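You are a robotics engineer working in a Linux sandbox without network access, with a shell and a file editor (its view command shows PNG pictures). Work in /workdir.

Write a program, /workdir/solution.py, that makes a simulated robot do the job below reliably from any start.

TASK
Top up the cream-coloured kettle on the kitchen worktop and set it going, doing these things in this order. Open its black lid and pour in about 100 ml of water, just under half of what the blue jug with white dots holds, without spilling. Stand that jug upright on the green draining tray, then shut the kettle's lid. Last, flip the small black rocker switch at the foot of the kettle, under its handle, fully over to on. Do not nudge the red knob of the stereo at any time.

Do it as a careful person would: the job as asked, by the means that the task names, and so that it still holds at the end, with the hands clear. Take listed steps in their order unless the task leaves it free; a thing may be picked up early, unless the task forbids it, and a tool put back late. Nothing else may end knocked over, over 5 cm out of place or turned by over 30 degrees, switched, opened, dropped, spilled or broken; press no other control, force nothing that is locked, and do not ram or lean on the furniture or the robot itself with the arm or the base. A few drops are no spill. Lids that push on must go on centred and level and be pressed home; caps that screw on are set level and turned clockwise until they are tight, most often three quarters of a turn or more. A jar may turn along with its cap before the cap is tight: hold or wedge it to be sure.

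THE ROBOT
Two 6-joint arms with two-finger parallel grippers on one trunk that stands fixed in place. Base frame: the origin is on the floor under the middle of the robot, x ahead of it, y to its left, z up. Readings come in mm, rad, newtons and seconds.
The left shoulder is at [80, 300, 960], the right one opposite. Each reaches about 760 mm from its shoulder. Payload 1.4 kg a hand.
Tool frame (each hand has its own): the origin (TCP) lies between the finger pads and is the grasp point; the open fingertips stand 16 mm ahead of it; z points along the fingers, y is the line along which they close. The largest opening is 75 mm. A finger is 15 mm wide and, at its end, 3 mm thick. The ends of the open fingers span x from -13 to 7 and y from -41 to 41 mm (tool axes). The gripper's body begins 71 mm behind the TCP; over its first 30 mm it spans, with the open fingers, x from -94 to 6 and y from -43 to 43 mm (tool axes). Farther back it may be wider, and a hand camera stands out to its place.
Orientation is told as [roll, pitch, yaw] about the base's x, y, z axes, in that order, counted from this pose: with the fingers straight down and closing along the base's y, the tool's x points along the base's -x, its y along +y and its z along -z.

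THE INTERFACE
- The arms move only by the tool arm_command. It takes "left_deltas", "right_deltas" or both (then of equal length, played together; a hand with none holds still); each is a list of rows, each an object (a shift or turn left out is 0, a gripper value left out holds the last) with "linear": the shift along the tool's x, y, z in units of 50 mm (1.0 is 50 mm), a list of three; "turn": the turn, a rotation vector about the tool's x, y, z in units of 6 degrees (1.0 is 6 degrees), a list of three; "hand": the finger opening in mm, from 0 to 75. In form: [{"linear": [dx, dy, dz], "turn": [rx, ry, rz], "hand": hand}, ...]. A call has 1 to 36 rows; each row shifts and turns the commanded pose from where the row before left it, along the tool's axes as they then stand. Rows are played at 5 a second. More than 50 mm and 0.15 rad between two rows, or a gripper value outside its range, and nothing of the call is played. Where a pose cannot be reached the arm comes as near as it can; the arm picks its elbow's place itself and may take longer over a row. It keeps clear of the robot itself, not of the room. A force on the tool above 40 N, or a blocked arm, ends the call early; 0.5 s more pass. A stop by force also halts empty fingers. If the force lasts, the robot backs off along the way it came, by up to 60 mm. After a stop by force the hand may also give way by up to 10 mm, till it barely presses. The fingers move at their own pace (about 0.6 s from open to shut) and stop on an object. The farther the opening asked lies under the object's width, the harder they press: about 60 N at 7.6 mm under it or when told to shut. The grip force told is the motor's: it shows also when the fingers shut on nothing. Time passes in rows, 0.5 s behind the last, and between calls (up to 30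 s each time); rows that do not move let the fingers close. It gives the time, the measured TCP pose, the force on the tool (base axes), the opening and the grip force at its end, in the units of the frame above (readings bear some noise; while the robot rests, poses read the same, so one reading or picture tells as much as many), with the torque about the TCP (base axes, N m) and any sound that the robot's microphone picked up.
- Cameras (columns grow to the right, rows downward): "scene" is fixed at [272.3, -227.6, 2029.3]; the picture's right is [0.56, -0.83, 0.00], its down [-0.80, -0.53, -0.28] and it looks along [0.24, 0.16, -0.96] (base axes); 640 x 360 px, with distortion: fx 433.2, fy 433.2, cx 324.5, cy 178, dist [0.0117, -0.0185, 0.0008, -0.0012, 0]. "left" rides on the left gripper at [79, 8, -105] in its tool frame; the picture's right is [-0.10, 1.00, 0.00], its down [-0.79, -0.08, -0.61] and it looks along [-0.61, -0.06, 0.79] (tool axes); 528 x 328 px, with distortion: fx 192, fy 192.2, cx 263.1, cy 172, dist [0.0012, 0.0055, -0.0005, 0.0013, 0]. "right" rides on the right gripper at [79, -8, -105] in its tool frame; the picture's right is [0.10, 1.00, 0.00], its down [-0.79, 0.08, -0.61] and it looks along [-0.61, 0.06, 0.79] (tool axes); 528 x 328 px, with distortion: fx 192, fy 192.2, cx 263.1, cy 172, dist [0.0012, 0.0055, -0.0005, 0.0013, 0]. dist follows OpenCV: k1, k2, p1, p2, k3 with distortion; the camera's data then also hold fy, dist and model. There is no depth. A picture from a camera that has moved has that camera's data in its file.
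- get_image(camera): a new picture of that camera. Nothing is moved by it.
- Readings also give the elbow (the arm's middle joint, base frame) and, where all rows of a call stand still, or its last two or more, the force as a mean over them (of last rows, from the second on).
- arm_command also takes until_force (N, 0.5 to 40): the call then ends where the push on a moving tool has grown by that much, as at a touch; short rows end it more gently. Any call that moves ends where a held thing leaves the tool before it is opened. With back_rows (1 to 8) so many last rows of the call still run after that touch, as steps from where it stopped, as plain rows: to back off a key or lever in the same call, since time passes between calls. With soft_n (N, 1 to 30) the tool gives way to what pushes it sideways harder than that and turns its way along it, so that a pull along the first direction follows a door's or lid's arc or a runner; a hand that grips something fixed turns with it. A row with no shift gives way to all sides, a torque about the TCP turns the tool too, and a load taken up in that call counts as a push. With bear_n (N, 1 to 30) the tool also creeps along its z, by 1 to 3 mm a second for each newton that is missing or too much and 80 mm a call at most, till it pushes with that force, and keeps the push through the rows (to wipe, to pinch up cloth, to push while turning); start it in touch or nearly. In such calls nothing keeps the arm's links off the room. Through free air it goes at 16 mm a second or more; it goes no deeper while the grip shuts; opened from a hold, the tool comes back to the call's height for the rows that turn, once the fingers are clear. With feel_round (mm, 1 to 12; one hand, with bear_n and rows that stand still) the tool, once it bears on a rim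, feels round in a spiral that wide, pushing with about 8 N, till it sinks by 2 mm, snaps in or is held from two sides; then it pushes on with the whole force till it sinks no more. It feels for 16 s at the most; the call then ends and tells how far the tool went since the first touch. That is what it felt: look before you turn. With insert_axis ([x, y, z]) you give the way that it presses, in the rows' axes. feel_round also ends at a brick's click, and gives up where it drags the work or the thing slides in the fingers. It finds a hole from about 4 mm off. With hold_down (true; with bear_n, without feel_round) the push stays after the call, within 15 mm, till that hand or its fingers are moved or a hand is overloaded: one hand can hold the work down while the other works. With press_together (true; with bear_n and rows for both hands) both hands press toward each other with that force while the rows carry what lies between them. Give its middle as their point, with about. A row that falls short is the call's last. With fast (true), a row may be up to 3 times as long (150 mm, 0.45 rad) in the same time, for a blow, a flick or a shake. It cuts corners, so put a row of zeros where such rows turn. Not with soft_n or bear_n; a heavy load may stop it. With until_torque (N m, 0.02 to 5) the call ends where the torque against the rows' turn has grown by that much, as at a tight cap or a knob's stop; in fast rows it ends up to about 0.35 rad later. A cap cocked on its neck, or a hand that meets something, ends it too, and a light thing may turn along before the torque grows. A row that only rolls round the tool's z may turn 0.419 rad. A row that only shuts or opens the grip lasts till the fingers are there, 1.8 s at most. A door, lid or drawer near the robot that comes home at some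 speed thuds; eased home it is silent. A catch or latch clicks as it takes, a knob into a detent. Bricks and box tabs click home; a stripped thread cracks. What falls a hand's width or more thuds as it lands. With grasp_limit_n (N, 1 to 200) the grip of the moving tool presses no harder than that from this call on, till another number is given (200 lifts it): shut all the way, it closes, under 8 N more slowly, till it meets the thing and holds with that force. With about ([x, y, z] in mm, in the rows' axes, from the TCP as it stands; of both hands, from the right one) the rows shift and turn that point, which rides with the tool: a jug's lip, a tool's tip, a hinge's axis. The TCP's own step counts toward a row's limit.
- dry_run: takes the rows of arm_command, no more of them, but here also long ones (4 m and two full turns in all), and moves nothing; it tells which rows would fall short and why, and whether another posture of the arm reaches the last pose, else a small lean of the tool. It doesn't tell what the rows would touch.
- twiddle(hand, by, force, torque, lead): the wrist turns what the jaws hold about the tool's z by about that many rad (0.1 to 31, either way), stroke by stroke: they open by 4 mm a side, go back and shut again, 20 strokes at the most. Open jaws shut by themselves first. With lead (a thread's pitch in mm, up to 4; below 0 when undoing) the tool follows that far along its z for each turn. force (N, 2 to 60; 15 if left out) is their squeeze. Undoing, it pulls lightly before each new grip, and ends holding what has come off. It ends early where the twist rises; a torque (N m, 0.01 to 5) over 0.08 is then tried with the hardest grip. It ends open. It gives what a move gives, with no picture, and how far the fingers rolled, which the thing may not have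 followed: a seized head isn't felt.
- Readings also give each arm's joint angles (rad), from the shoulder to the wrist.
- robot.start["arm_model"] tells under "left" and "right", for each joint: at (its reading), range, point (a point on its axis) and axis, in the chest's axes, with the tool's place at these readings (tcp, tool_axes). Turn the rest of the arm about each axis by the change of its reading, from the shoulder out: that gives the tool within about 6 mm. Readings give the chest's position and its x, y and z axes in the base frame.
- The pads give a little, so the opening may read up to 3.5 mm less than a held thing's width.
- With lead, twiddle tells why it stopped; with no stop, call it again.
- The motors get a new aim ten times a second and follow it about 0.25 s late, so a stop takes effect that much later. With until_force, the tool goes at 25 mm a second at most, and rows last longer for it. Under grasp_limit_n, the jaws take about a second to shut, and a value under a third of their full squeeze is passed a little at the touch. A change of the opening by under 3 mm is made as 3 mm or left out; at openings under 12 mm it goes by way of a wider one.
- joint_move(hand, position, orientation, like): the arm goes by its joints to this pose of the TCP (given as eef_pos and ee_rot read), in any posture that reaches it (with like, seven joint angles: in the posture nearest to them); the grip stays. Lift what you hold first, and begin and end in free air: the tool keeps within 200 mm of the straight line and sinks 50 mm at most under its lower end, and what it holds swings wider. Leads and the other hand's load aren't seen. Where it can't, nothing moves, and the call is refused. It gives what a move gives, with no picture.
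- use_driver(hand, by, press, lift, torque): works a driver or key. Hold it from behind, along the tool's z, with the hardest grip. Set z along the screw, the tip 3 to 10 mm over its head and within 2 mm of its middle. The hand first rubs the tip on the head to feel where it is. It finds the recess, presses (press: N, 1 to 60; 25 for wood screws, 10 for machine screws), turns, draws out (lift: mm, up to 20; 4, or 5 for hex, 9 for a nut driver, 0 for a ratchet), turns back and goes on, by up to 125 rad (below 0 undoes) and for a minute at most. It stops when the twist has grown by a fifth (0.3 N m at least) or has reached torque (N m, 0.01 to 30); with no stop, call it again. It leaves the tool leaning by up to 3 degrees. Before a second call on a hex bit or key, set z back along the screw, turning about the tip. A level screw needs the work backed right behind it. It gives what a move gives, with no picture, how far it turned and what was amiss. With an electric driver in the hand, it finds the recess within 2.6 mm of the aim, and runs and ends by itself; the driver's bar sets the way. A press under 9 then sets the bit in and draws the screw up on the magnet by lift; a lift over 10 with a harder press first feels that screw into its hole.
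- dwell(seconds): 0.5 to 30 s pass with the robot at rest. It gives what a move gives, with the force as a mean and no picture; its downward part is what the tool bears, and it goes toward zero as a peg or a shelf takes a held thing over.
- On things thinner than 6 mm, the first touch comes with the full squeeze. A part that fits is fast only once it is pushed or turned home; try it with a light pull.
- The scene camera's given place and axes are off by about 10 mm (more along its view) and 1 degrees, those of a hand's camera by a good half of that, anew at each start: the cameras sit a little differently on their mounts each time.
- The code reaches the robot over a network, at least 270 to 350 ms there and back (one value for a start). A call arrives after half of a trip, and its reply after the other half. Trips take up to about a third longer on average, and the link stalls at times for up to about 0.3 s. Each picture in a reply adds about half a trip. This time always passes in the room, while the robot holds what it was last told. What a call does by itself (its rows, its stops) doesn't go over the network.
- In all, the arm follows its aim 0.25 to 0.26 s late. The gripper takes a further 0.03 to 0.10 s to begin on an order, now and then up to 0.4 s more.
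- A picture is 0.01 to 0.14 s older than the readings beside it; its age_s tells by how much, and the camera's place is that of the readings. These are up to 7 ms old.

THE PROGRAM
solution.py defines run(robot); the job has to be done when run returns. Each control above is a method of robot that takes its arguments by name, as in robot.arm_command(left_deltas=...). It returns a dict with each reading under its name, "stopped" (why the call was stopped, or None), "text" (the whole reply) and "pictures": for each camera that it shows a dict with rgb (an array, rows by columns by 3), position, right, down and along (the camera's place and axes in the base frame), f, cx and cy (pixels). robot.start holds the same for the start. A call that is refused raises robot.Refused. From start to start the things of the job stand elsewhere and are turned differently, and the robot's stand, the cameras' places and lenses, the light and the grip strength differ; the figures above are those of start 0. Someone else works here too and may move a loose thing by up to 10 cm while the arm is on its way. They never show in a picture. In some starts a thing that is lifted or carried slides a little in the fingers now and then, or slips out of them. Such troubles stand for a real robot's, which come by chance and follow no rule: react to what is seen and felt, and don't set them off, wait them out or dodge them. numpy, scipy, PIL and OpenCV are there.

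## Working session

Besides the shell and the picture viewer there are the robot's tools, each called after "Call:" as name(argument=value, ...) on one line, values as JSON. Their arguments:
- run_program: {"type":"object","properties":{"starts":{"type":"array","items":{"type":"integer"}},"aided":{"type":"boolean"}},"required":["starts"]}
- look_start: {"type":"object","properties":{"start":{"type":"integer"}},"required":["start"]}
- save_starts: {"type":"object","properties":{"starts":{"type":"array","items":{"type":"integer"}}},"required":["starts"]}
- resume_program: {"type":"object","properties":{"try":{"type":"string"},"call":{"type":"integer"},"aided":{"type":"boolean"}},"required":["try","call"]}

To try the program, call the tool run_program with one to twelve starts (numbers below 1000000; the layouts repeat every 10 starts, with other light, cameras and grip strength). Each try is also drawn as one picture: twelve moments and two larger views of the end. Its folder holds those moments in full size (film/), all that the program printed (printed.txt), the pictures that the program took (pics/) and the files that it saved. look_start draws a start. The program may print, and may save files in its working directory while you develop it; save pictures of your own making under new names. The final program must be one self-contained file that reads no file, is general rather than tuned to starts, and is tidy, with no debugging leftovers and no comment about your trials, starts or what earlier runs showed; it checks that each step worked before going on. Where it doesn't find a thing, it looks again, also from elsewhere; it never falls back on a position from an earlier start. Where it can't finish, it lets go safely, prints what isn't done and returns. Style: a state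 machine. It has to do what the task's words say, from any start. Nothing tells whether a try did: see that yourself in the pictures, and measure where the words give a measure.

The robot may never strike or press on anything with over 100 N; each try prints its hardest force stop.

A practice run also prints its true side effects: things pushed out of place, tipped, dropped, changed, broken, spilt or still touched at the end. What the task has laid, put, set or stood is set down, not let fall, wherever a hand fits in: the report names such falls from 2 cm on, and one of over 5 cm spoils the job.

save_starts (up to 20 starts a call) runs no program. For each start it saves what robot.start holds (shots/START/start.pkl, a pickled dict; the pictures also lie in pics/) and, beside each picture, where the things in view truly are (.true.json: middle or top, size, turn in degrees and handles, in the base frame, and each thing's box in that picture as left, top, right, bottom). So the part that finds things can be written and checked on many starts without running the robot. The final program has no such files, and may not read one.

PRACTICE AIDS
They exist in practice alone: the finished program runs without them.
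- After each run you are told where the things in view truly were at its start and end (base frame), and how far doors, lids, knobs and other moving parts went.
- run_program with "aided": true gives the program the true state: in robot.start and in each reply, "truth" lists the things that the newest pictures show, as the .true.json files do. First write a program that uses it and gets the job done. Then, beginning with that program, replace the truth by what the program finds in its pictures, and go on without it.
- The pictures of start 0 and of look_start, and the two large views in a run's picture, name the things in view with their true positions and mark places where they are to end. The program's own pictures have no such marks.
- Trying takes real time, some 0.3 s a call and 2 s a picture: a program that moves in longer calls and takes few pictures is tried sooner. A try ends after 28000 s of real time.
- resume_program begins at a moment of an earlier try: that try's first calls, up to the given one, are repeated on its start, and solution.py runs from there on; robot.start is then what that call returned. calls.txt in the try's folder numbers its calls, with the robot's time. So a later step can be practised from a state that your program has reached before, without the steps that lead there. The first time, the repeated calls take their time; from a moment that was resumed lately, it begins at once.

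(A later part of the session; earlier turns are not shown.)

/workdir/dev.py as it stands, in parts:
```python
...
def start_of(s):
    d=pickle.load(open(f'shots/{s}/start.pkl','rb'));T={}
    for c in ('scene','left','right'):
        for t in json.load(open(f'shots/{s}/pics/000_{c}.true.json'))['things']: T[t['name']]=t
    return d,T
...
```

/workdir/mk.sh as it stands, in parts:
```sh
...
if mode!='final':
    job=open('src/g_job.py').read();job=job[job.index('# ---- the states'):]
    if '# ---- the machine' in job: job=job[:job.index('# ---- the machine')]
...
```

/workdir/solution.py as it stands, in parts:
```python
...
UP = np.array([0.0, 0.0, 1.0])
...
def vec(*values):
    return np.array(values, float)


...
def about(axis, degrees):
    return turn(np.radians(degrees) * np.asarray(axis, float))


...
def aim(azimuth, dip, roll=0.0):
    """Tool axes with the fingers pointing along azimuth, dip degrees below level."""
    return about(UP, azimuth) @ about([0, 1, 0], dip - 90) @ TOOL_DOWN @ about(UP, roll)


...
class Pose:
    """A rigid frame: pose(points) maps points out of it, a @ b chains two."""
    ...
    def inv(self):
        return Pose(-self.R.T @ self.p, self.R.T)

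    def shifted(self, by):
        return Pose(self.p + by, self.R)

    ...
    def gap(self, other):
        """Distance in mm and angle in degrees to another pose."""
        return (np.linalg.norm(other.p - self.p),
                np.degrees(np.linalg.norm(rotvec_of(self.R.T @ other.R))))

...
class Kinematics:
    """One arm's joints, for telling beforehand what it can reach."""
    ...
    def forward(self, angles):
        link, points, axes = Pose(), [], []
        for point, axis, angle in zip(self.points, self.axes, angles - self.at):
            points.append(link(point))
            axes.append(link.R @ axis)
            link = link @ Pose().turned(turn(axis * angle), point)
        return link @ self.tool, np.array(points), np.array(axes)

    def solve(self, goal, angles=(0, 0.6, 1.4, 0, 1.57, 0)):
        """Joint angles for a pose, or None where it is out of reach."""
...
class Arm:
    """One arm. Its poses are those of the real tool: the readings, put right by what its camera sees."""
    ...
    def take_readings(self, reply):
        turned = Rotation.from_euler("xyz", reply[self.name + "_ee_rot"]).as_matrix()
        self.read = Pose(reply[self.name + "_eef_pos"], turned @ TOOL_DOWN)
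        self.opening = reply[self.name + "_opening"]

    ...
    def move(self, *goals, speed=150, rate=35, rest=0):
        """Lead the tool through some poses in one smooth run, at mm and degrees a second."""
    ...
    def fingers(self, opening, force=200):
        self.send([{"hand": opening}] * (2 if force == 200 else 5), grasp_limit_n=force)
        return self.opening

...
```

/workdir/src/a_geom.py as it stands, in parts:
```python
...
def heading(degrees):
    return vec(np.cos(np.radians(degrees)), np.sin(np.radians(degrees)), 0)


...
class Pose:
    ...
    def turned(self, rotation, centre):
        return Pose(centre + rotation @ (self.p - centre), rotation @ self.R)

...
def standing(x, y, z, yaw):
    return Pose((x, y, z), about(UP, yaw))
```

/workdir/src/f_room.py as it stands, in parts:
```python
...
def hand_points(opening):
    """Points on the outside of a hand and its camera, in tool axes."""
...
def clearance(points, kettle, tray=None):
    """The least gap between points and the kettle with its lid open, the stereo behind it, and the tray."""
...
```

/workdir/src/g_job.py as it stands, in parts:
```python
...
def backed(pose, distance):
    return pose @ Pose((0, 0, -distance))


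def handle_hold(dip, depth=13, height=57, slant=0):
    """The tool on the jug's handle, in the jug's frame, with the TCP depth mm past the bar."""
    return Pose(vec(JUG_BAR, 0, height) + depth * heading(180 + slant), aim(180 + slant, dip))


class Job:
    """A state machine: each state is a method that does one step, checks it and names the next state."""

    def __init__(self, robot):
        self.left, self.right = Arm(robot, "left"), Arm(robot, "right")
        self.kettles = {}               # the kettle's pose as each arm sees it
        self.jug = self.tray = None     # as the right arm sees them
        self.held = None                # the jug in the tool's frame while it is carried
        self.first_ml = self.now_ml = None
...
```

Call:
run_program(starts=[0], aided=true)

```text
start 0: the program ran to its end; ended at 75 s after 31 calls; force stops 0; side effects: none; picture: runs/012_start0/film.png
truly, at the start (base frame, mm): kettle lid middle [611.0, 117.0, 1045.0], turned to -0.0 degrees (shut 0.0, open 82.0); coffee bean jug middle [676.0, -60.0, 875.0], turned 180.0 degrees; kettle middle [610.0, 89.0, 944.0], turned -90.0 degrees; draining tray middle [685.0, -338.0, 842.0], turned -58.0 degrees; kettle switch middle [513.0, 65.0, 868.0], turned to -0.0 degrees (shut 0.0, open 14.0); stereo power knob middle [727.0, 255.0, 1020.0], turned to 0.0 degrees (shut 0.0, open 70.0); honey jar middle [560.0, 380.0, 883.0], turned -120.0 degrees; honey jar lid middle [560.0, 380.0, 936.0], turned -120.0 degrees; far kitchen drawer middle [657.0, -360.0, 725.0], slid to 0.0 (shut 0.0, open 343.0); low crate middle [585.0, 470.0, 915.0], turned -90.0 degrees; kettle base middle [610.0, 120.0, 841.0], turned -90.0 degrees; cream tub middle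 [610.0, 540.0, 897.0], turned -140.0 degrees; cream tub cap middle [610.0, 540.0, 957.0], turned -140.0 degrees; near kitchen drawer middle [657.0, 480.0, 725.0], slid to 0.0 (shut 0.0, open 343.0); near cassette flap middle [731.0, 225.0, 911.0], turned to -0.0 degrees (shut 0.0, open 38.0)
truly, at the end (base frame, mm): kettle lid middle [611.0, 117.0, 1045.0], turned to -0.0 degrees (shut 0.0, open 82.0); coffee bean jug middle [676.0, -60.0, 875.0], turned 180.0 degrees; kettle middle [610.0, 89.0, 944.0], turned -90.0 degrees; draining tray middle [685.0, -338.0, 842.0], turned -58.0 degrees; kettle switch middle [513.0, 65.0, 868.0], turned to -0.0 degrees (shut 0.0, open 14.0); stereo power knob middle [727.0, 255.0, 1020.0], turned to 0.0 degrees (shut 0.0, open 70.0); kettle base middle [610.0, 120.0, 841.0], turned -90.0 degrees; honey jar middle [560.0, 380.0, 883.0], turned -120.0 degrees; honey jar lid middle [560.0, 380.0, 936.0], turned -120.0 degrees; stereo tuning knob middle [727.0, 65.0, 1020.0], turned to 0.0 degrees (shut 0.0, open 270.0); middle kitchen drawer middle [657.0, 60.0, 725.0], slid to 0.0 (shut 0.0, open 343.0); far cassette flap middle [731.0, 95.0, 911.0], turned to -0.0 degrees (shut 0.0, open 38.0); low crate middle [585.0, 470.0, 915.0], turned -90.0 degrees; far kitchen drawer middle [657.0, -360.0, 725.0], slid to 0.0 (shut 0.0, open 343.0); stereo volume knob middle [727.0, 160.0, 1020.0], turned to 0.0 degrees (shut 0.0, open 240.0); cream tub middle [610.0, 540.0, 897.0], turned -140.0 degrees
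truly, parts that move: kettle lid turns from 0 (shut) to 82 (open) degrees: -0 at the start, -0 to -0 on the way, -0 at the end; kettle switch turns from 0 (shut) to 14 (open) degrees: -0 at the start, -0 to -0 on the way, -0 at the end; stereo power knob turns from 0 (shut) to 70 (open) degrees: 0 at the start, 0 to 0 on the way, 0 at the end; far kitchen drawer slides from 0 (shut) to 343 (open) mm: 0 at the start, 0 to 0 on the way, 0 at the end; near kitchen drawer slides from 0 (shut) to 343 (open) mm: 0 at the start, 0 to 0 on the way, 0 at the end; near cassette flap turns from 0 (shut) to 38 (open) degrees: -0 at the start, -0 to -0 on the way, -0 at the end; stereo tuning knob turns from 0 (shut) to 270 (open) degrees: 0 at the start, 0 to 0 on the way, 0 at the end; middle kitchen drawer slides from 0 (shut) to 343 (open) mm: 0 at the start, 0 to 0 on the way, 0 at the end
[850] gap [ 1.8  1.2 -0.5] [2.2 0.9]
[845] gap [ 1.9  1.2 -5.1] [5.6 0.6]
[840] gap [ 2.2  1.2 -9.8] [10.1  0.4]
[835] gap [  2.2   1.2 -14.4] [14.6  0.4]
[830] gap [  2.1   1.8 -19.2] [19.4  0.2]
[825] gap [  2.2   1.4 -23.8] [23.9  0.2]
[820] gap [  2.5   1.1 -28.3] [28.4  0.3]
[815] gap [  2.6   1.1 -32.9] [33.   0.4]
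[810] gap [  2.2   1.5 -37.7] [37.8  0.4]
[805] gap [  2.2   1.3 -42.3] [42.4  0.6]
[800] gap [  1.8   1.9 -46.9] [47.   0.6]
[795] gap [  2.1   1.5 -51.6] [51.7  0.9]
[790] gap [  2.3   1.2 -56.1] [56.2  1. ]
[785] gap [  2.3   0.8 -60.7] [60.7  1.1]
[780] gap [  1.9   1.4 -65.6] [65.6  1. ]
[775] gap [  2.    0.9 -70.1] [70.1  1.2]
[770] gap [  1.7   1.5 -74.6] [74.6  1.1]
[765] gap [  1.7   1.3 -79.2] [79.2  1.2]
[760] gap [  1.7   1.4 -84. ] [84.   1.2]
[755] gap [  2.    0.6 -88.7] [88.7  1.4]
[750] gap [  1.9   1.4 -92.4] [92.4  1.2]
[745] gap [  2.    1.8 -93.8] [93.8  0.8]
[900] gap [-2.9  0.5 -5.2] [6.  0.6]
[720, 840] the right arm was stopped: stopped in row 24 (right hand): the arm was blocked (hand on something outside); the commanded pose is now the measured one [ 511.8 -105.   849.1]
[900] gap [-8.6 -3.1  7.8] [12.   2.2]
[735, 734, 765] the right arm was stopped: stopped in row 8 (right hand): the arm was blocked (hand on something outside); the commanded pose is now the measured one [523.5 -99.  850. ]
[930] gap [-5.9 -2.7 10.7] [12.5  1.5]
```

```bash
cd /workdir && cat > /tmp/x.py <<'P'

def run(robot):
    np.set_printoptions(precision=1,suppress=True,linewidth=200)
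    a=Arm.__new__(Arm);a.robot=robot;a.name='right';a.kinematics=K=Kinematics(robot.start,'right');a.take_readings(robot.start)
    a.flex=np.zeros(3);a.sag=np.zeros(6);a.command=a.read.shifted(vec(-10,-7.4,-9.4));R0=a.read.R
    def go(n,*g,**k):
        try:
            a.move(*g,**k)
        except Trouble as e: print(n,e,a.read.p);return False
        q=K.solve(a.read);c=K.solve(a.command,q) if q is not None else None
        print(n,'gap',a.command.p-a.read.p,np.round(a.command.gap(a.read),1),None if c is None else np.degrees(c-q),None if q is None else np.degrees(q));return True
    P=lambda x,y,z,az,roll=0,dip=0:Pose((x,y,z),about(UP,az)@about([0,1,0],dip)@R0@about(UP,roll))
    go('lift',P(471,-84,960,0,0,-4),speed=40)
    go('up',P(430,-60,1180,10,0,-5),speed=60)
    go('rest',a.command,rest=10)
    for x,y in ((440,40),(450,100),(480,130),(500,146),(510,190),(510,230)):
        if not go(f'{x},{y}',P(x,y,1190,15,0,-6),P(x,y,1215,15,0,-6),speed=40,rest=10):break
        if not go(f' roll',P(x,y,1215,15,25,-6),P(x,y,1240,15,25,-6),speed=40,rate=15,rest=10):break
P
python3 - <<'P'
import glob
s='\n'.join(open(f).read() for f in sorted(glob.glob('/workdir/src/[a-d]_*.py')))+open('/tmp/x.py').read()
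open('/workdir/solution.py','w').write(s)
P
```

```text
(no output)
```

Call:
resume_program(try="009_start0", call=89, aided=true)

```text
start 0: the program ran to its end; ended at 237 s after 15 calls; force stops 0; side effects: bean jug tipped; spilled 24 ml or g; bean jug is still touched; something was spilt; picture: runs/013_start0/film.png
truly, at the start (base frame, mm): kettle lid middle [611.0, 117.0, 1045.0], turned to -0.0 degrees (shut 0.0, open 82.0); coffee bean jug middle [676.0, -60.0, 875.0], turned 180.0 degrees; kettle middle [610.0, 89.0, 944.0], turned -90.0 degrees; draining tray middle [685.0, -338.0, 842.0], turned -58.0 degrees; kettle switch middle [513.0, 65.0, 868.0], turned to -0.0 degrees (shut 0.0, open 14.0); stereo power knob middle [727.0, 255.0, 1020.0], turned to 0.0 degrees (shut 0.0, open 70.0); honey jar middle [560.0, 380.0, 883.0], turned -120.0 degrees; honey jar lid middle [560.0, 380.0, 936.0], turned -120.0 degrees; far kitchen drawer middle [657.0, -360.0, 725.0], slid to 0.0 (shut 0.0, open 343.0); low crate middle [585.0, 470.0, 915.0], turned -90.0 degrees; kettle base middle [610.0, 120.0, 841.0], turned -90.0 degrees; cream tub middle [610.0, 540.0, 897.0], turned -140.0 degrees; cream tub cap middle [610.0, 540.0, 957.0], turned -140.0 degrees; near kitchen drawer middle [657.0, 480.0, 725.0], slid to 0.0 (shut 0.0, open 343.0); near cassette flap middle [731.0, 225.0, 911.0], turned to -0.0 degrees (shut 0.0, open 38.0)
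truly, at the end (base frame, mm): kettle lid middle [611.0, 67.0, 1102.0], turned to 81.8 degrees (shut 0.0, open 82.0); coffee bean jug middle [530.0, 229.0, 1152.0], turned -124.0 degrees; kettle middle [610.0, 89.0, 944.0], turned -90.0 degrees; draining tray middle [685.0, -338.0, 842.0], turned -58.0 degrees; kettle switch middle [514.0, 64.0, 868.0], turned to 0.0 degrees (shut 0.0, open 14.0); stereo power knob middle [727.0, 255.0, 1020.0], turned to 0.0 degrees (shut 0.0, open 70.0); stereo volume knob middle [727.0, 160.0, 1020.0], turned to 0.0 degrees (shut 0.0, open 240.0); honey jar lid middle [560.0, 380.0, 936.0], turned -120.0 degrees; stereo tuning knob middle [727.0, 65.0, 1020.0], turned to 0.0 degrees (shut 0.0, open 270.0); honey jar middle [560.0, 380.0, 883.0], turned -120.0 degrees; glue bottle middle [830.0, 210.0, 1215.0], turned 180.0 degrees; near cassette flap middle [731.0, 225.0, 911.0], turned to -0.0 degrees (shut 0.0, open 38.0); low crate middle [585.0, 470.0, 915.0], turned -90.0 degrees; far cassette flap middle [731.0, 95.0, 911.0], turned to -0.0 degrees (shut 0.0, open 38.0); kettle base middle [610.0, 120.0, 841.0], turned -90.0 degrees; cream tub cap middle [610.0, 540.0, 957.0], turned -140.0 degrees
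truly, parts that move: kettle lid turns from 0 (shut) to 82 (open) degrees: -0 at the start, -0 to 82 on the way, 81.8 at the end; kettle switch turns from 0 (shut) to 14 (open) degrees: -0 at the start, -0 to -0 on the way, 0 at the end; stereo power knob turns from 0 (shut) to 70 (open) degrees: 0 at the start, 0 to 0 on the way, 0 at the end; far kitchen drawer slides from 0 (shut) to 343 (open) mm: 0 at the start, 0 to 0 on the way, 0 at the end; near kitchen drawer slides from 0 (shut) to 343 (open) mm: 0 at the start, 0 to 0 on the way, 0 at the end; near cassette flap turns from 0 (shut) to 38 (open) degrees: -0 at the start, -0 to -0 on the way, -0 at the end; stereo volume knob turns from 0 (shut) to 240 (open) degrees: 0 at the start, 0 to 0 on the way, 0 at the end; stereo tuning knob turns from 0 (shut) to 270 (open) degrees: 0 at the start, 0 to 0 on the way, 0 at the end
lift gap [-4.3 -4.9 28.2] [28.9  6.8] [-0.1 -2.   2.7 -7.6  0.2 -0.2] [ 37.   20.8 141.6 -68.5 116.7   2.3]
up gap [-14.1  -9.8  34.6] [38.6  7.2] [ 0.2 -5.2  2.8 -4.9  0.  -0.1] [ 40.1  -9.7 117.3 -14.2 110.3   1.9]
rest gap [-14.   -9.9  34.1] [38.2  7.2] [ 0.2 -5.1  2.9 -5.   0.1 -0.1] [ 40.1  -9.7 117.2 -14.1 110.2   2. ]
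440,40 gap [-12.7 -10.1  22.1] [27.4  5. ] [ 0.5 -4.1  3.9 -4.9  0.5 -0.2] [ 49.    5.2  95.4 -10.4 113.9   1.2]
 roll gap [-14.5 -13.9  30.5] [36.5  6.7] [ 0.  -5.1  4.3 -5.4 -0.1  1.1] [ 46.7   5.1  91.4  -5.2 111.7  25.1]
450,100 gap [-11.9 -10.   21.7] [26.7  4.9] [ 0.5 -4.1  4.8 -5.7  0.4 -0.3] [ 53.5  17.   81.3  -8.4 118.5   0.8]
 roll gap [-14.3 -13.5  32.7] [38.2  6.7] [ 0.2 -5.2  4.7 -5.6  0.   1.2] [ 51.4  16.7  78.3  -4.1 116.5  24.5]
480,130 gap [-12.2  -9.   22.3] [27.  5.] [ 0.6 -4.3  5.7 -6.4  0.9 -0.3] [ 52.5  27.1  67.2  -4.4 117.2   0.9]
 roll gap [-12.7 -13.1  28. ] [33.4  6.2] [ 0.2 -5.3  6.6 -6.8  0.4  1.2] [ 50.8  27.   63.3   0.2 115.5  24.6]
500,146 gap [-13.9  -9.7  22.9] [28.5  4.9] [ 0.6 -5.4  7.7 -7.3  0.5 -0.3] [ 51.8  34.8  55.5  -0.4 116.8   1. ]
 roll gap [-11.6 -11.4  24.2] [29.2  5.9] [ 0.1 -5.7  8.3 -7.8  0.3  1.2] [ 50.2  34.1  51.6   4.4 115.   24.6]
510,190 gap [-14.7 -10.7  28. ] [33.4  5.4] [  0.6 -11.7  20.  -13.6   0.8   0.1] [ 53.8  55.   20.5  14.6 118.6   0.4]
 roll gap [-14.1 -14.3  49.9] [53.8  7.9] [  0.2 -11.4  16.3 -12.2   0.4   1.1] [ 52.4  54.7  19.1  18.4 117.1  24.5]
510,230 gap [-13.   17.5  35.9] [42.  13.9] None [ 53.5  55.8  20.3  15.  118.2  16.3]
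 roll gap [-15.5  21.   36.1] [44.5 13. ] None [ 51.6  53.5  21.1  15.8 116.4  40.2]
```

```bash
cd /workdir && grep -n TEXT runs/009_start0/printed.txt | sed -e 's/"\?[a-z]* joints allow a turn[^]]*\]"\?//g' | grep -v "TEXT \[[, ]*\]" | cut -c1-420 | head -30; grep -A1 "t=147.0" runs/009_start0/printed.txt | cut -c1-600;  grep -B1 "t=147.0" runs/009_start0/printed.txt | cut -c1-900; python3 - <<'P'
exec(open('dev.py').read())
d,T=start_of(0);print(d['arm_model']['right']['range'])
P
```

```text
162:   TEXT ['right hand out of reach, approached as far as the arm can: row 2 (row 2: joint 4 at its end (1 is at the shoulder); short by 6.0 mm and 0.017 rad)', ]
168:   TEXT ['right hand out of reach, approached as far as the arm can: row 2 (row 2: joint 4 at its end (1 is at the shoulder); short by 4.0 mm and 0.017 rad)', ]
226:   TEXT [, 'stops so far: 1', 'stopped in row 24 (right hand): the arm was blocked; the commanded pose is now the measured one']
    move t=147.0 [417.8 -94.4 903.4] err [9.1 2.3 0.3] [-0.7  0.7  0.7] sag [-0.4 -2.4 -1.3] F [1.4, 0.5, 0.5]
   TEXT ["right joints allow a turn about the tool's z of: [0.0, 0.0]"]
   TEXT ['right hand out of reach, approached as far as the arm can: row 2 (row 2: joint 4 at its end (1 is at the shoulder); short by 6.0 mm and 0.017 rad)', "right joints allow a turn about the tool's z of: [0.175, -0.873]"]
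    move t=147.0 [417.8 -94.4 903.4] err [9.1 2.3 0.3] [-0.7  0.7  0.7] sag [-0.4 -2.4 -1.3] F [1.4, 0.5, 0.5]
[[-2.58309, 3.01942], [-1.53589, 2.05949], [0.0, 0.0], [0.03491, 3.05433], [-1.53589, 1.53589], [0.03491, 3.10669], [-2.05949, 2.05949]]
```

```bash
cd /workdir && cat > /tmp/x.py <<'P'

def run(robot):
    np.set_printoptions(precision=1,suppress=True)
    a=Arm(robot,'right');a.fingers(0,10);K=a.kinematics
    last={}
    f=robot.arm_command
    class S:
        Refused=robot.Refused
        def arm_command(s,**k): last['r']=f(**k);return last['r']
    a.robot=S()
    a.move(Pose((400,-250,1000),aim(0,60)),Pose((540,-120,930),aim(10,30)))
    def go(zs,dip,**k):
        try:
            a.move(*[Pose((540,-120,z),aim(10,dip)) for z in zs],**k);q=K.solve(a.read);c=K.solve(a.command,q)
            print(zs,np.round(a.command.gap(a.read),1),np.degrees(c-q),last['r']['right_ft_force'],'SHORT' if 'out of reach' in last['r']['text'] else '');return True
        except Trouble as e: print(zs,e,a.read.p);return False
    for dip in (30,):
        go([870],dip)
        for z in range(840,700,-8):
            if not go([z],dip+(850-z)*.12,speed=30,rate=10): break
        go([930],dip)
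P
python3 - <<'P'
import glob
s='\n'.join(open(f).read() for f in sorted(glob.glob('/workdir/src/[a-d]_*.py')))+open('/tmp/x.py').read()
open('/workdir/solution.py','w').write(s)
P
```

```text
(no output)
```

Call:
run_program(starts=[0], aided=true)

```text
start 0: the program ran to its end; ended at 30 s after 13 calls; force stops 1, the hardest at 40 N; side effects: none; picture: runs/014_start0/film.png
truly, at the start (base frame, mm): kettle lid middle [611.0, 117.0, 1045.0], turned to -0.0 degrees (shut 0.0, open 82.0); coffee bean jug middle [676.0, -60.0, 875.0], turned 180.0 degrees; kettle middle [610.0, 89.0, 944.0], turned -90.0 degrees; draining tray middle [685.0, -338.0, 842.0], turned -58.0 degrees; kettle switch middle [513.0, 65.0, 868.0], turned to -0.0 degrees (shut 0.0, open 14.0); stereo power knob middle [727.0, 255.0, 1020.0], turned to 0.0 degrees (shut 0.0, open 70.0); honey jar middle [560.0, 380.0, 883.0], turned -120.0 degrees; honey jar lid middle [560.0, 380.0, 936.0], turned -120.0 degrees; far kitchen drawer middle [657.0, -360.0, 725.0], slid to 0.0 (shut 0.0, open 343.0); low crate middle [585.0, 470.0, 915.0], turned -90.0 degrees; kettle base middle [610.0, 120.0, 841.0], turned -90.0 degrees; cream tub middle [610.0, 540.0, 897.0], turned -140.0 degrees; cream tub cap middle [610.0, 540.0, 957.0], turned -140.0 degrees; near kitchen drawer middle [657.0, 480.0, 725.0], slid to 0.0 (shut 0.0, open 343.0); near cassette flap middle [731.0, 225.0, 911.0], turned to -0.0 degrees (shut 0.0, open 38.0)
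truly, at the end (base frame, mm): kettle lid middle [611.0, 117.0, 1045.0], turned to -0.0 degrees (shut 0.0, open 82.0); coffee bean jug middle [676.0, -60.0, 875.0], turned 180.0 degrees; kettle middle [610.0, 89.0, 944.0], turned -90.0 degrees; draining tray middle [685.0, -338.0, 842.0], turned -58.0 degrees; kettle switch middle [513.0, 65.0, 868.0], turned to -0.0 degrees (shut 0.0, open 14.0); stereo power knob middle [727.0, 255.0, 1020.0], turned to 0.0 degrees (shut 0.0, open 70.0); kettle base middle [610.0, 120.0, 841.0], turned -90.0 degrees; honey jar middle [560.0, 380.0, 883.0], turned -120.0 degrees; honey jar lid middle [560.0, 380.0, 936.0], turned -120.0 degrees; middle kitchen drawer middle [657.0, 60.0, 725.0], slid to 0.0 (shut 0.0, open 343.0); stereo tuning knob middle [727.0, 65.0, 1020.0], turned to 0.0 degrees (shut 0.0, open 270.0); far cassette flap middle [731.0, 95.0, 911.0], turned to -0.0 degrees (shut 0.0, open 38.0); far kitchen drawer middle [657.0, -360.0, 725.0], slid to 0.0 (shut 0.0, open 343.0); low crate middle [585.0, 470.0, 915.0], turned -90.0 degrees; stereo volume knob middle [727.0, 160.0, 1020.0], turned to 0.0 degrees (shut 0.0, open 240.0); cream tub middle [610.0, 540.0, 897.0], turned -140.0 degrees
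truly, parts that move: kettle lid turns from 0 (shut) to 82 (open) degrees: -0 at the start, -0 to -0 on the way, -0 at the end; kettle switch turns from 0 (shut) to 14 (open) degrees: -0 at the start, -0 to -0 on the way, -0 at the end; stereo power knob turns from 0 (shut) to 70 (open) degrees: 0 at the start, 0 to 0 on the way, 0 at the end; far kitchen drawer slides from 0 (shut) to 343 (open) mm: 0 at the start, 0 to 0 on the way, 0 at the end; near kitchen drawer slides from 0 (shut) to 343 (open) mm: 0 at the start, 0 to 0 on the way, 0 at the end; near cassette flap turns from 0 (shut) to 38 (open) degrees: -0 at the start, -0 to -0 on the way, -0 at the end; stereo tuning knob turns from 0 (shut) to 270 (open) degrees: 0 at the start, 0 to 0 on the way, 0 at the end; far cassette flap turns from 0 (shut) to 38 (open) degrees: -0 at the start, -0 to -0 on the way, -0 at the end
[870] [7.3 0.9] [ 0.   0.8  0.3 -0.5  0.2 -0.5] [0.8, -0.1, 2.5] 
[840] [14.4  1.6] [ 0.1  1.5  0.2 -0.  -0.1  0. ] [-5.2, -1.5, 6.0] 
[832] [22.4  3. ] [-0.1  2.2 -0.   0.8 -0.4  0.1] [-9.7, -3.9, 6.9] 
[824] [30.5  4.5] [-0.2  2.8 -0.3  1.9 -0.8  0.3] [-8.3, -3.1, 7.2] 
[816] [38.9  5.7] [-0.3  3.2  0.   2.5 -0.8  0.4] [-8.1, -3.2, 9.8] 
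[808] [47.2  7. ] [-0.4  3.9  0.   3.1 -0.9  0.4] [-9.2, -3.1, 10.9] 
[800] [56.2  8.4] [-0.5  4.2  0.3  3.9 -1.2  0.3] [-11.7, -3.3, 13.4] 
[792] [65.4  9.8] [-0.6  4.6  0.7  4.5 -1.1  0.3] [-11.7, -3.7, 12.2] 
[784] [73.8 11. ] [-0.6  5.2  0.8  5.1 -1.1  0.3] [-11.6, -3.4, 15.5] 
[776] the right arm was stopped: stopped in row 4 (right hand): the force on the tool passed its limit at 40 N (the readings are from after the stop); the commanded pose is now the measured one [ 575.5 -101.8  858.3]
[930] [14.6  2.1] [ 0.1 -1.7  0.3 -0.7  0.4 -0.2] [0.8, -0.7, -2.2]
```

```bash
cd /workdir && cat > /tmp/x.py <<'P'

def run(robot):
    np.set_printoptions(precision=1,suppress=True)
    a=Arm(robot,'right');a.fingers(0,10);K=a.kinematics
    last={}
    f=robot.arm_command
    class S:
        Refused=robot.Refused
        def arm_command(s,**k): last['r']=f(**k);return last['r']
    a.robot=S()
    a.move(Pose((400,-250,1000),aim(0,60)),Pose((510,-120,930),aim(15,15)),Pose((510,-120,865),aim(15,15)))
    q0=K.solve(a.command);off=K.forward(q0)[0].inv()@a.command
    for d in range(3,26,1):
        c=q0+np.radians([0,0,0,d,0,0])
        try:
            a.move(K.forward(c)[0]@off,speed=15,rate=4);q=K.solve(a.read)
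            print(d,np.round(a.command.gap(a.read),1),np.degrees(c-q),last['r']['right_ft_force'],'SHORT' if 'out of reach' in last['r']['text'] else '')
        except Trouble as e: print(d,e,a.read.p);break
    a.move(Pose((480,-120,930),aim(15,15)))
P
python3 - <<'P'
import glob
s='\n'.join(open(f).read() for f in sorted(glob.glob('/workdir/src/[a-d]_*.py')))+open('/tmp/x.py').read()
open('/workdir/solution.py','w').write(s)
P
```

```text
(no output)
```

Call:
run_program(starts=[0], aided=true)

```text
start 0: the program ran to its end; ended at 53 s after 26 calls; force stops 0; side effects: none; picture: runs/015_start0/film.png
truly, at the start (base frame, mm): kettle lid middle [611.0, 117.0, 1045.0], turned to -0.0 degrees (shut 0.0, open 82.0); coffee bean jug middle [676.0, -60.0, 875.0], turned 180.0 degrees; kettle middle [610.0, 89.0, 944.0], turned -90.0 degrees; draining tray middle [685.0, -338.0, 842.0], turned -58.0 degrees; kettle switch middle [513.0, 65.0, 868.0], turned to -0.0 degrees (shut 0.0, open 14.0); stereo power knob middle [727.0, 255.0, 1020.0], turned to 0.0 degrees (shut 0.0, open 70.0); honey jar middle [560.0, 380.0, 883.0], turned -120.0 degrees; honey jar lid middle [560.0, 380.0, 936.0], turned -120.0 degrees; far kitchen drawer middle [657.0, -360.0, 725.0], slid to 0.0 (shut 0.0, open 343.0); low crate middle [585.0, 470.0, 915.0], turned -90.0 degrees; kettle base middle [610.0, 120.0, 841.0], turned -90.0 degrees; cream tub middle [610.0, 540.0, 897.0], turned -140.0 degrees; cream tub cap middle [610.0, 540.0, 957.0], turned -140.0 degrees; near kitchen drawer middle [657.0, 480.0, 725.0], slid to 0.0 (shut 0.0, open 343.0); near cassette flap middle [731.0, 225.0, 911.0], turned to -0.0 degrees (shut 0.0, open 38.0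)
truly, at the end (base frame, mm): kettle lid middle [611.0, 117.0, 1045.0], turned to -0.0 degrees (shut 0.0, open 82.0); coffee bean jug middle [676.0, -60.0, 875.0], turned 180.0 degrees; kettle middle [610.0, 89.0, 944.0], turned -90.0 degrees; draining tray middle [685.0, -338.0, 842.0], turned -58.0 degrees; kettle switch middle [513.0, 65.0, 868.0], turned to -0.0 degrees (shut 0.0, open 14.0); stereo power knob middle [727.0, 255.0, 1020.0], turned to 0.0 degrees (shut 0.0, open 70.0); honey jar middle [560.0, 380.0, 883.0], turned -120.0 degrees; honey jar lid middle [560.0, 380.0, 936.0], turned -120.0 degrees; kettle base middle [610.0, 120.0, 841.0], turned -90.0 degrees; middle kitchen drawer middle [657.0, 60.0, 725.0], slid to 0.0 (shut 0.0, open 343.0); low crate middle [585.0, 470.0, 915.0], turned -90.0 degrees; stereo tuning knob middle [727.0, 65.0, 1020.0], turned to 0.0 degrees (shut 0.0, open 270.0); far cassette flap middle [731.0, 95.0, 911.0], turned to -0.0 degrees (shut 0.0, open 38.0); far kitchen drawer middle [657.0, -360.0, 725.0], slid to 0.0 (shut 0.0, open 343.0); cream tub middle [610.0, 540.0, 897.0], turned -140.0 degrees; stereo volume knob middle [727.0, 160.0, 1020.0], turned to 0.0 degrees (shut 0.0, open 240.0)
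truly, parts that move: kettle lid turns from 0 (shut) to 82 (open) degrees: -0 at the start, -0 to -0 on the way, -0 at the end; kettle switch turns from 0 (shut) to 14 (open) degrees: -0 at the start, -0 to -0 on the way, -0 at the end; stereo power knob turns from 0 (shut) to 70 (open) degrees: 0 at the start, 0 to 0 on the way, 0 at the end; far kitchen drawer slides from 0 (shut) to 343 (open) mm: 0 at the start, 0 to 0 on the way, 0 at the end; near kitchen drawer slides from 0 (shut) to 343 (open) mm: 0 at the start, 0 to 0 on the way, 0 at the end; near cassette flap turns from 0 (shut) to 38 (open) degrees: -0 at the start, -0 to -0 on the way, -0 at the end; middle kitchen drawer slides from 0 (shut) to 343 (open) mm: 0 at the start, 0 to 0 on the way, 0 at the end; far cassette flap turns from 0 (shut) to 38 (open) degrees: -0 at the start, -0 to -0 on the way, -0 at the end
3 [6.6 1.4] [-0.   0.3  0.1  0.9 -0.3 -0.4] [0.5, -0.2, 1.7] 
4 [4.7 1. ] [ 0.1  0.3  0.   0.6  0.2 -0.3] [0.0, 0.5, 2.7] 
5 [8.3 1.7] [ 0.1  0.3  0.   1.3  0.2 -0.3] [0.0, -0.4, 1.6] 
6 [12.3  2.7] [ 0.   0.3  0.1  2.3  0.  -0.3] [-1.7, -1.1, 2.3] 
7 [16.6  3.4] [ 0.1  0.4  0.2  2.7  0.1 -0.3] [-0.9, -0.3, 1.3] 
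8 [20.8  4.2] [ 0.   0.5  0.3  3.3  0.  -0.3] [-0.1, 0.5, -1.6] 
9 [24.3  5.1] [ 0.1  0.5  0.3  4.2  0.  -0.3] [1.4, 1.1, -0.2] 
10 [28.5  5.9] [ 0.1  0.6  0.5  4.8  0.1 -0.3] [0.3, 0.6, 0.7] 
11 [32.6  6.7] [ 0.1  0.6  0.6  5.4  0.2 -0.3] [1.0, 0.4, 2.4] 
12 [36.7  7.3] [ 0.2  0.8  0.9  5.6  0.2 -0.3] [0.7, 0.5, 0.9] 
13 [41.   8.1] [ 0.2  1.   1.   6.1  0.3 -0.2] [1.6, 1.2, 2.6] 
14 [45.   8.9] [ 0.1  1.   1.   6.9  0.1 -0.2] [2.6, 0.7, 1.0] 
15 [49.1  9.7] [ 0.3  1.1  1.2  7.5  0.3 -0.2] [2.6, 0.8, 1.4] 
16 [53.1 10.5] [ 0.2  1.2  1.3  8.   0.2 -0.2] [2.2, 1.9, 2.6] 
17 [57.3 11.2] [ 0.2  1.3  1.5  8.4  0.2 -0.2] [4.6, 1.3, 2.6] 
18 [60.9 11.8] [ 0.1  1.4  1.6  8.8  0.1 -0.3] [3.7, 2.1, 5.2] 
19 [65.1 12.6] [ 0.2  1.5  1.8  9.3  0.2 -0.3] [3.5, 1.4, 3.4] 
20 [69.  13.4] [ 0.1  1.5  1.9  9.9  0.1 -0.3] [3.2, 1.7, 4.8] 
21 [72.8 14.2] [ 0.1  1.7  1.9 10.5  0.1 -0.3] [3.5, 1.1, 3.8] 
22 [76.4 15.2] [ 0.2  1.8  1.7 11.6  0.2 -0.3] [4.6, 2.3, 5.1] 
23 [79.8 15.6] [ 0.3  1.9  1.9 11.8  0.4 -0.2] [3.2, 1.1, 5.0] 
24 [83.4 16.3] [ 0.2  2.1  2.  12.1  0.3 -0.3] [3.9, 2.7, 4.2] 
25 the right arm was stopped: stopped in row 4 (right hand): the arm was blocked (hand on something outside); the commanded pose is now the measured one [ 506.5 -122.5  858.8]
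```

```bash
cd /workdir && cat > t14.py <<'P'
exec(open('dev.py').read())
src=open('src/g_job.py').read();exec(src[:src.index('class Job')])
d,T=start_of(0);KL=Kinematics(d,'left');KR=Kinematics(d,'right')
def q_of(K,p):
    for seed in ((0,.6,1.4,0,1.57,0),(-.8,.4,1.8,-.6,2.2,0),(.8,.4,1.8,-.6,1,0)):
        q=K.solve(p,seed)
        if q is not None:return q
def marg(K,p):
    q=q_of(K,p)
    if q is None:return 'X'
    m=np.degrees(np.minimum(q-K.limits[:,0],K.limits[:,1]-q));return f'{m.min():.0f}(j{m.argmin()})'
def lag(K,p,com):
    q=q_of(K,p)
    if q is None:return 'X'
    t,P,A=K.forward(q);tau=np.cross(A,com-P)@vec(0,0,-4.6)/1000;dq=tau/vec(80,80,80,10,10,10)
    return f'{K.forward(q-dq-np.sign(tau)*np.radians([0,.8,.8,.8,0,0]))[0].gap(t)[0]:.0f}'
def pour(k,tilt,az):
    way=heading(az-90)
    lip=k(vec(-5,0,KETTLE_RIM+np.interp(tilt,(0,25,45,65,90),(125,112,82,58,45))))-17*way
    return standing(*lip-JUG_LIP*way-JUG_HEIGHT*UP,az+180).turned(about(np.cross(UP,way),tilt),lip)
for kx,ky in ((610,70),(610,120),(610,220),(660,120)):
    k=standing(kx,ky,835,-90);print('kettle',kx,ky)
    for yaw in (188,180,170,160):
        j=standing(kx-68,ky-170,835,yaw);h=j@handle_hold(3);h35=j@handle_hold(35)
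        print('  station yaw',yaw,'L',marg(KL,h),marg(KL,backed(h,60)),marg(KL,backed(h,60).shifted(120*UP)),'lag',lag(KL,h,j.p),'clr %.0f'%clearance(h(hand_points(40)),k),' R',marg(KR,h35),marg(KR,backed(h35,60)),'clr %.0f'%clearance(h35(hand_points(40)),k))
    for az in (-10,0,10,20,30):
        js=[pour(k,t,az) for t in (0,45,65,85)];hs=[j@handle_hold(3) for j in js]
        print('  az',az,[marg(KL,h) for h in hs],[lag(KL,h,j(vec(0,0,35))) for h,j in zip(hs,js)],[round(clearance(np.vstack([j(JUG_POINTS),h(hand_points(11))]),k)) for h,j in zip(hs,js)])
P
python3 t14.py
```

```text
kettle 610 70
  station yaw 188 L 21(j4) 15(j4) 15(j4) lag 51 clr 84  R 52(j2) 45(j2) clr 84
  station yaw 180 L 31(j4) 24(j4) 24(j4) lag 57 clr 76  R 55(j2) 50(j2) clr 77
  station yaw 170 L 28(j3) 23(j3) 38(j4) lag 65 clr 64  R 52(j4) 48(j4) clr 65
  station yaw 160 L 23(j3) 17(j3) 43(j3) lag 73 clr 49  R 43(j4) 40(j4) clr 52
  az -10 ['69(j2)', '64(j3)', '53(j5)', '33(j5)'] ['81', '76', '73', '71'] [29, 19, 23, 35]
  az 0 ['59(j4)', '54(j4)', '52(j4)', '33(j5)'] ['74', '65', '62', '60'] [30, 16, 21, 33]
  az 10 ['44(j4)', '39(j4)', '38(j4)', '33(j5)'] ['64', '53', '50', '49'] [29, 19, 23, 35]
  az 20 ['29(j4)', '26(j4)', '24(j4)', '23(j4)'] ['54', '43', '41', '40'] [29, 22, 27, 24]
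  az 30 ['16(j4)', '13(j4)', '12(j4)', '11(j4)'] ['45', '36', '34', '34'] [30, 27, 20, 14]
kettle 610 120
  station yaw 188 L 24(j4) 17(j4) 17(j4) lag 50 clr 84  R 59(j2) 53(j2) clr 84
  station yaw 180 L 28(j3) 24(j3) 27(j4) lag 56 clr 76  R 57(j4) 53(j4) clr 77
  station yaw 170 L 22(j3) 16(j3) 42(j4) lag 64 clr 64  R 48(j4) 44(j4) clr 65
  station yaw 160 L 18(j3) 11(j3) 41(j3) lag 71 clr 49  R 41(j4) 38(j4) clr 52
  az -10 ['65(j2)', '61(j2)', '53(j5)', '33(j5)'] ['82', '79', '76', '75'] [29, 19, 23, 35]
  az 0 ['66(j2)', '61(j4)', '54(j5)', '33(j5)'] ['77', '69', '65', '63'] [30, 16, 21, 33]
  az 10 ['50(j4)', '46(j4)', '43(j4)', '33(j5)'] ['67', '57', '53', '52'] [29, 19, 23, 35]
  az 20 ['35(j4)', '31(j4)', '30(j4)', '28(j4)'] ['57', '46', '43', '42'] [29, 22, 27, 24]
  az 30 ['21(j4)', '18(j4)', '17(j4)', '16(j4)'] ['47', '37', '35', '35'] [30, 27, 20, 14]
kettle 610 220
  station yaw 188 L 20(j3) 18(j3) 25(j4) lag 50 clr 84  R 57(j4) 54(j4) clr 84
  station yaw 180 L 15(j3) 11(j3) 36(j4) lag 56 clr 76  R 50(j4) 47(j4) clr 77
  station yaw 170 L 10(j3) 4(j3) 32(j2) lag 64 clr 64  R 42(j4) 40(j4) clr 65
  station yaw 160 L 8(j3) X 27(j2) lag 70 clr 49  R 37(j4) 27(j3) clr 52
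  az -10 ['63(j2)', '57(j2)', '52(j2)', '33(j5)'] ['79', '82', '82', '81'] [29, 19, 23, 35]
  az 0 ['61(j2)', '56(j2)', '52(j2)', '33(j5)'] ['80', '77', '75', '73'] [30, 16, 21, 33]
  az 10 ['61(j2)', '57(j2)', '54(j5)', '33(j5)'] ['75', '67', '63', '61'] [29, 19, 23, 35]
  az 20 ['50(j4)', '45(j4)', '42(j4)', '33(j5)'] ['65', '54', '51', '49'] [29, 22, 27, 24]
  az 30 ['34(j4)', '30(j4)', '28(j4)', '27(j4)'] ['54', '43', '41', '39'] [30, 27, 20, 14]
kettle 660 120
  station yaw 188 L 29(j4) 23(j4) 23(j4) lag 57 clr 84  R 68(j4) 62(j2) clr 84
  station yaw 180 L 32(j3) 27(j3) 33(j4) lag 63 clr 76  R 60(j4) 57(j4) clr 77
  station yaw 170 L 27(j3) 20(j3) 45(j3) lag 71 clr 64  R 51(j4) 47(j4) clr 65
  station yaw 160 L 23(j3) 15(j3) 43(j3) lag 78 clr 49  R 43(j4) 40(j4) clr 52
  az -10 ['72(j3)', '65(j3)', '53(j5)', '33(j5)'] ['86', '83', '82', '80'] [29, 19, 23, 35]
  az 0 ['69(j4)', '64(j4)', '54(j5)', '33(j5)'] ['81', '74', '72', '70'] [30, 16, 21, 33]
  az 10 ['54(j4)', '49(j4)', '47(j4)', '33(j5)'] ['73', '63', '60', '58'] [29, 19, 23, 35]
  az 20 ['39(j4)', '35(j4)', '33(j4)', '32(j4)'] ['63', '52', '49', '48'] [29, 22, 27, 24]
  az 30 ['25(j4)', '22(j4)', '20(j4)', '20(j4)'] ['53', '43', '41', '40'] [30, 27, 20, 14]
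```

```bash
cd /workdir && cat > t15.py <<'P'
s=open('t14.py').read();exec(s[:s.index('for kx,ky in')])
def parts(K,p,com):
    q=q_of(K,p);t,P,A=K.forward(q);tau=np.cross(A,com-P)@vec(0,0,-4.6)/1000;dq=tau/vec(80,80,80,10,10,10)
    return np.degrees(q),np.degrees(dq),K.forward(q-dq)[0].p-t.p
for n,j,h in (('fetch',standing(693,-48,880,-151),handle_hold(35)),('st35',standing(540,-77,870,188),handle_hold(35)),('st3',standing(540,-77,870,188),handle_hold(3)),('pour0',standing(584,174,1083,-157),handle_hold(3))):
    print(n,*parts(KR,j@h,j(vec(8,0,35))),lag(KR,j@h,j(vec(8,0,35))))
j=pour(standing(610,120,846,-90),50,23);print('pour50',*parts(KR,j@handle_hold(3),j(vec(8,0,35))))
P
python3 t15.py
```

```text
fetch [19.26 43.25 69.87 12.27 82.03 -5.63] [0.   2.15 1.55 5.88 0.43 0.  ] [19.71  8.18 53.58] 76
st35 [ 32.82  13.8  116.5   -2.66 110.11  14.85] [ 0.    1.64  1.43  5.49 -1.11  0.  ] [20.22  9.34 40.07] 62
st3 [ 36.78  22.69 141.53 -70.8  118.73   1.64] [ 0.    1.62  1.28  6.98 -0.16 -0.  ] [ 8.56  5.87 47.47] 63
pour0 [ 50.68  35.61  63.07  -5.29 117.63   1.57] [ 0.    2.21  1.71  7.03 -0.16  0.  ] [-2.15 -3.26 65.5 ] 84
pour50 [ 46.93  32.68  73.19 -13.8  111.62  50.8 ] [ 0.    2.28  1.81  7.81 -0.03 -1.27] [-4.76 -4.4  74.48]
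```

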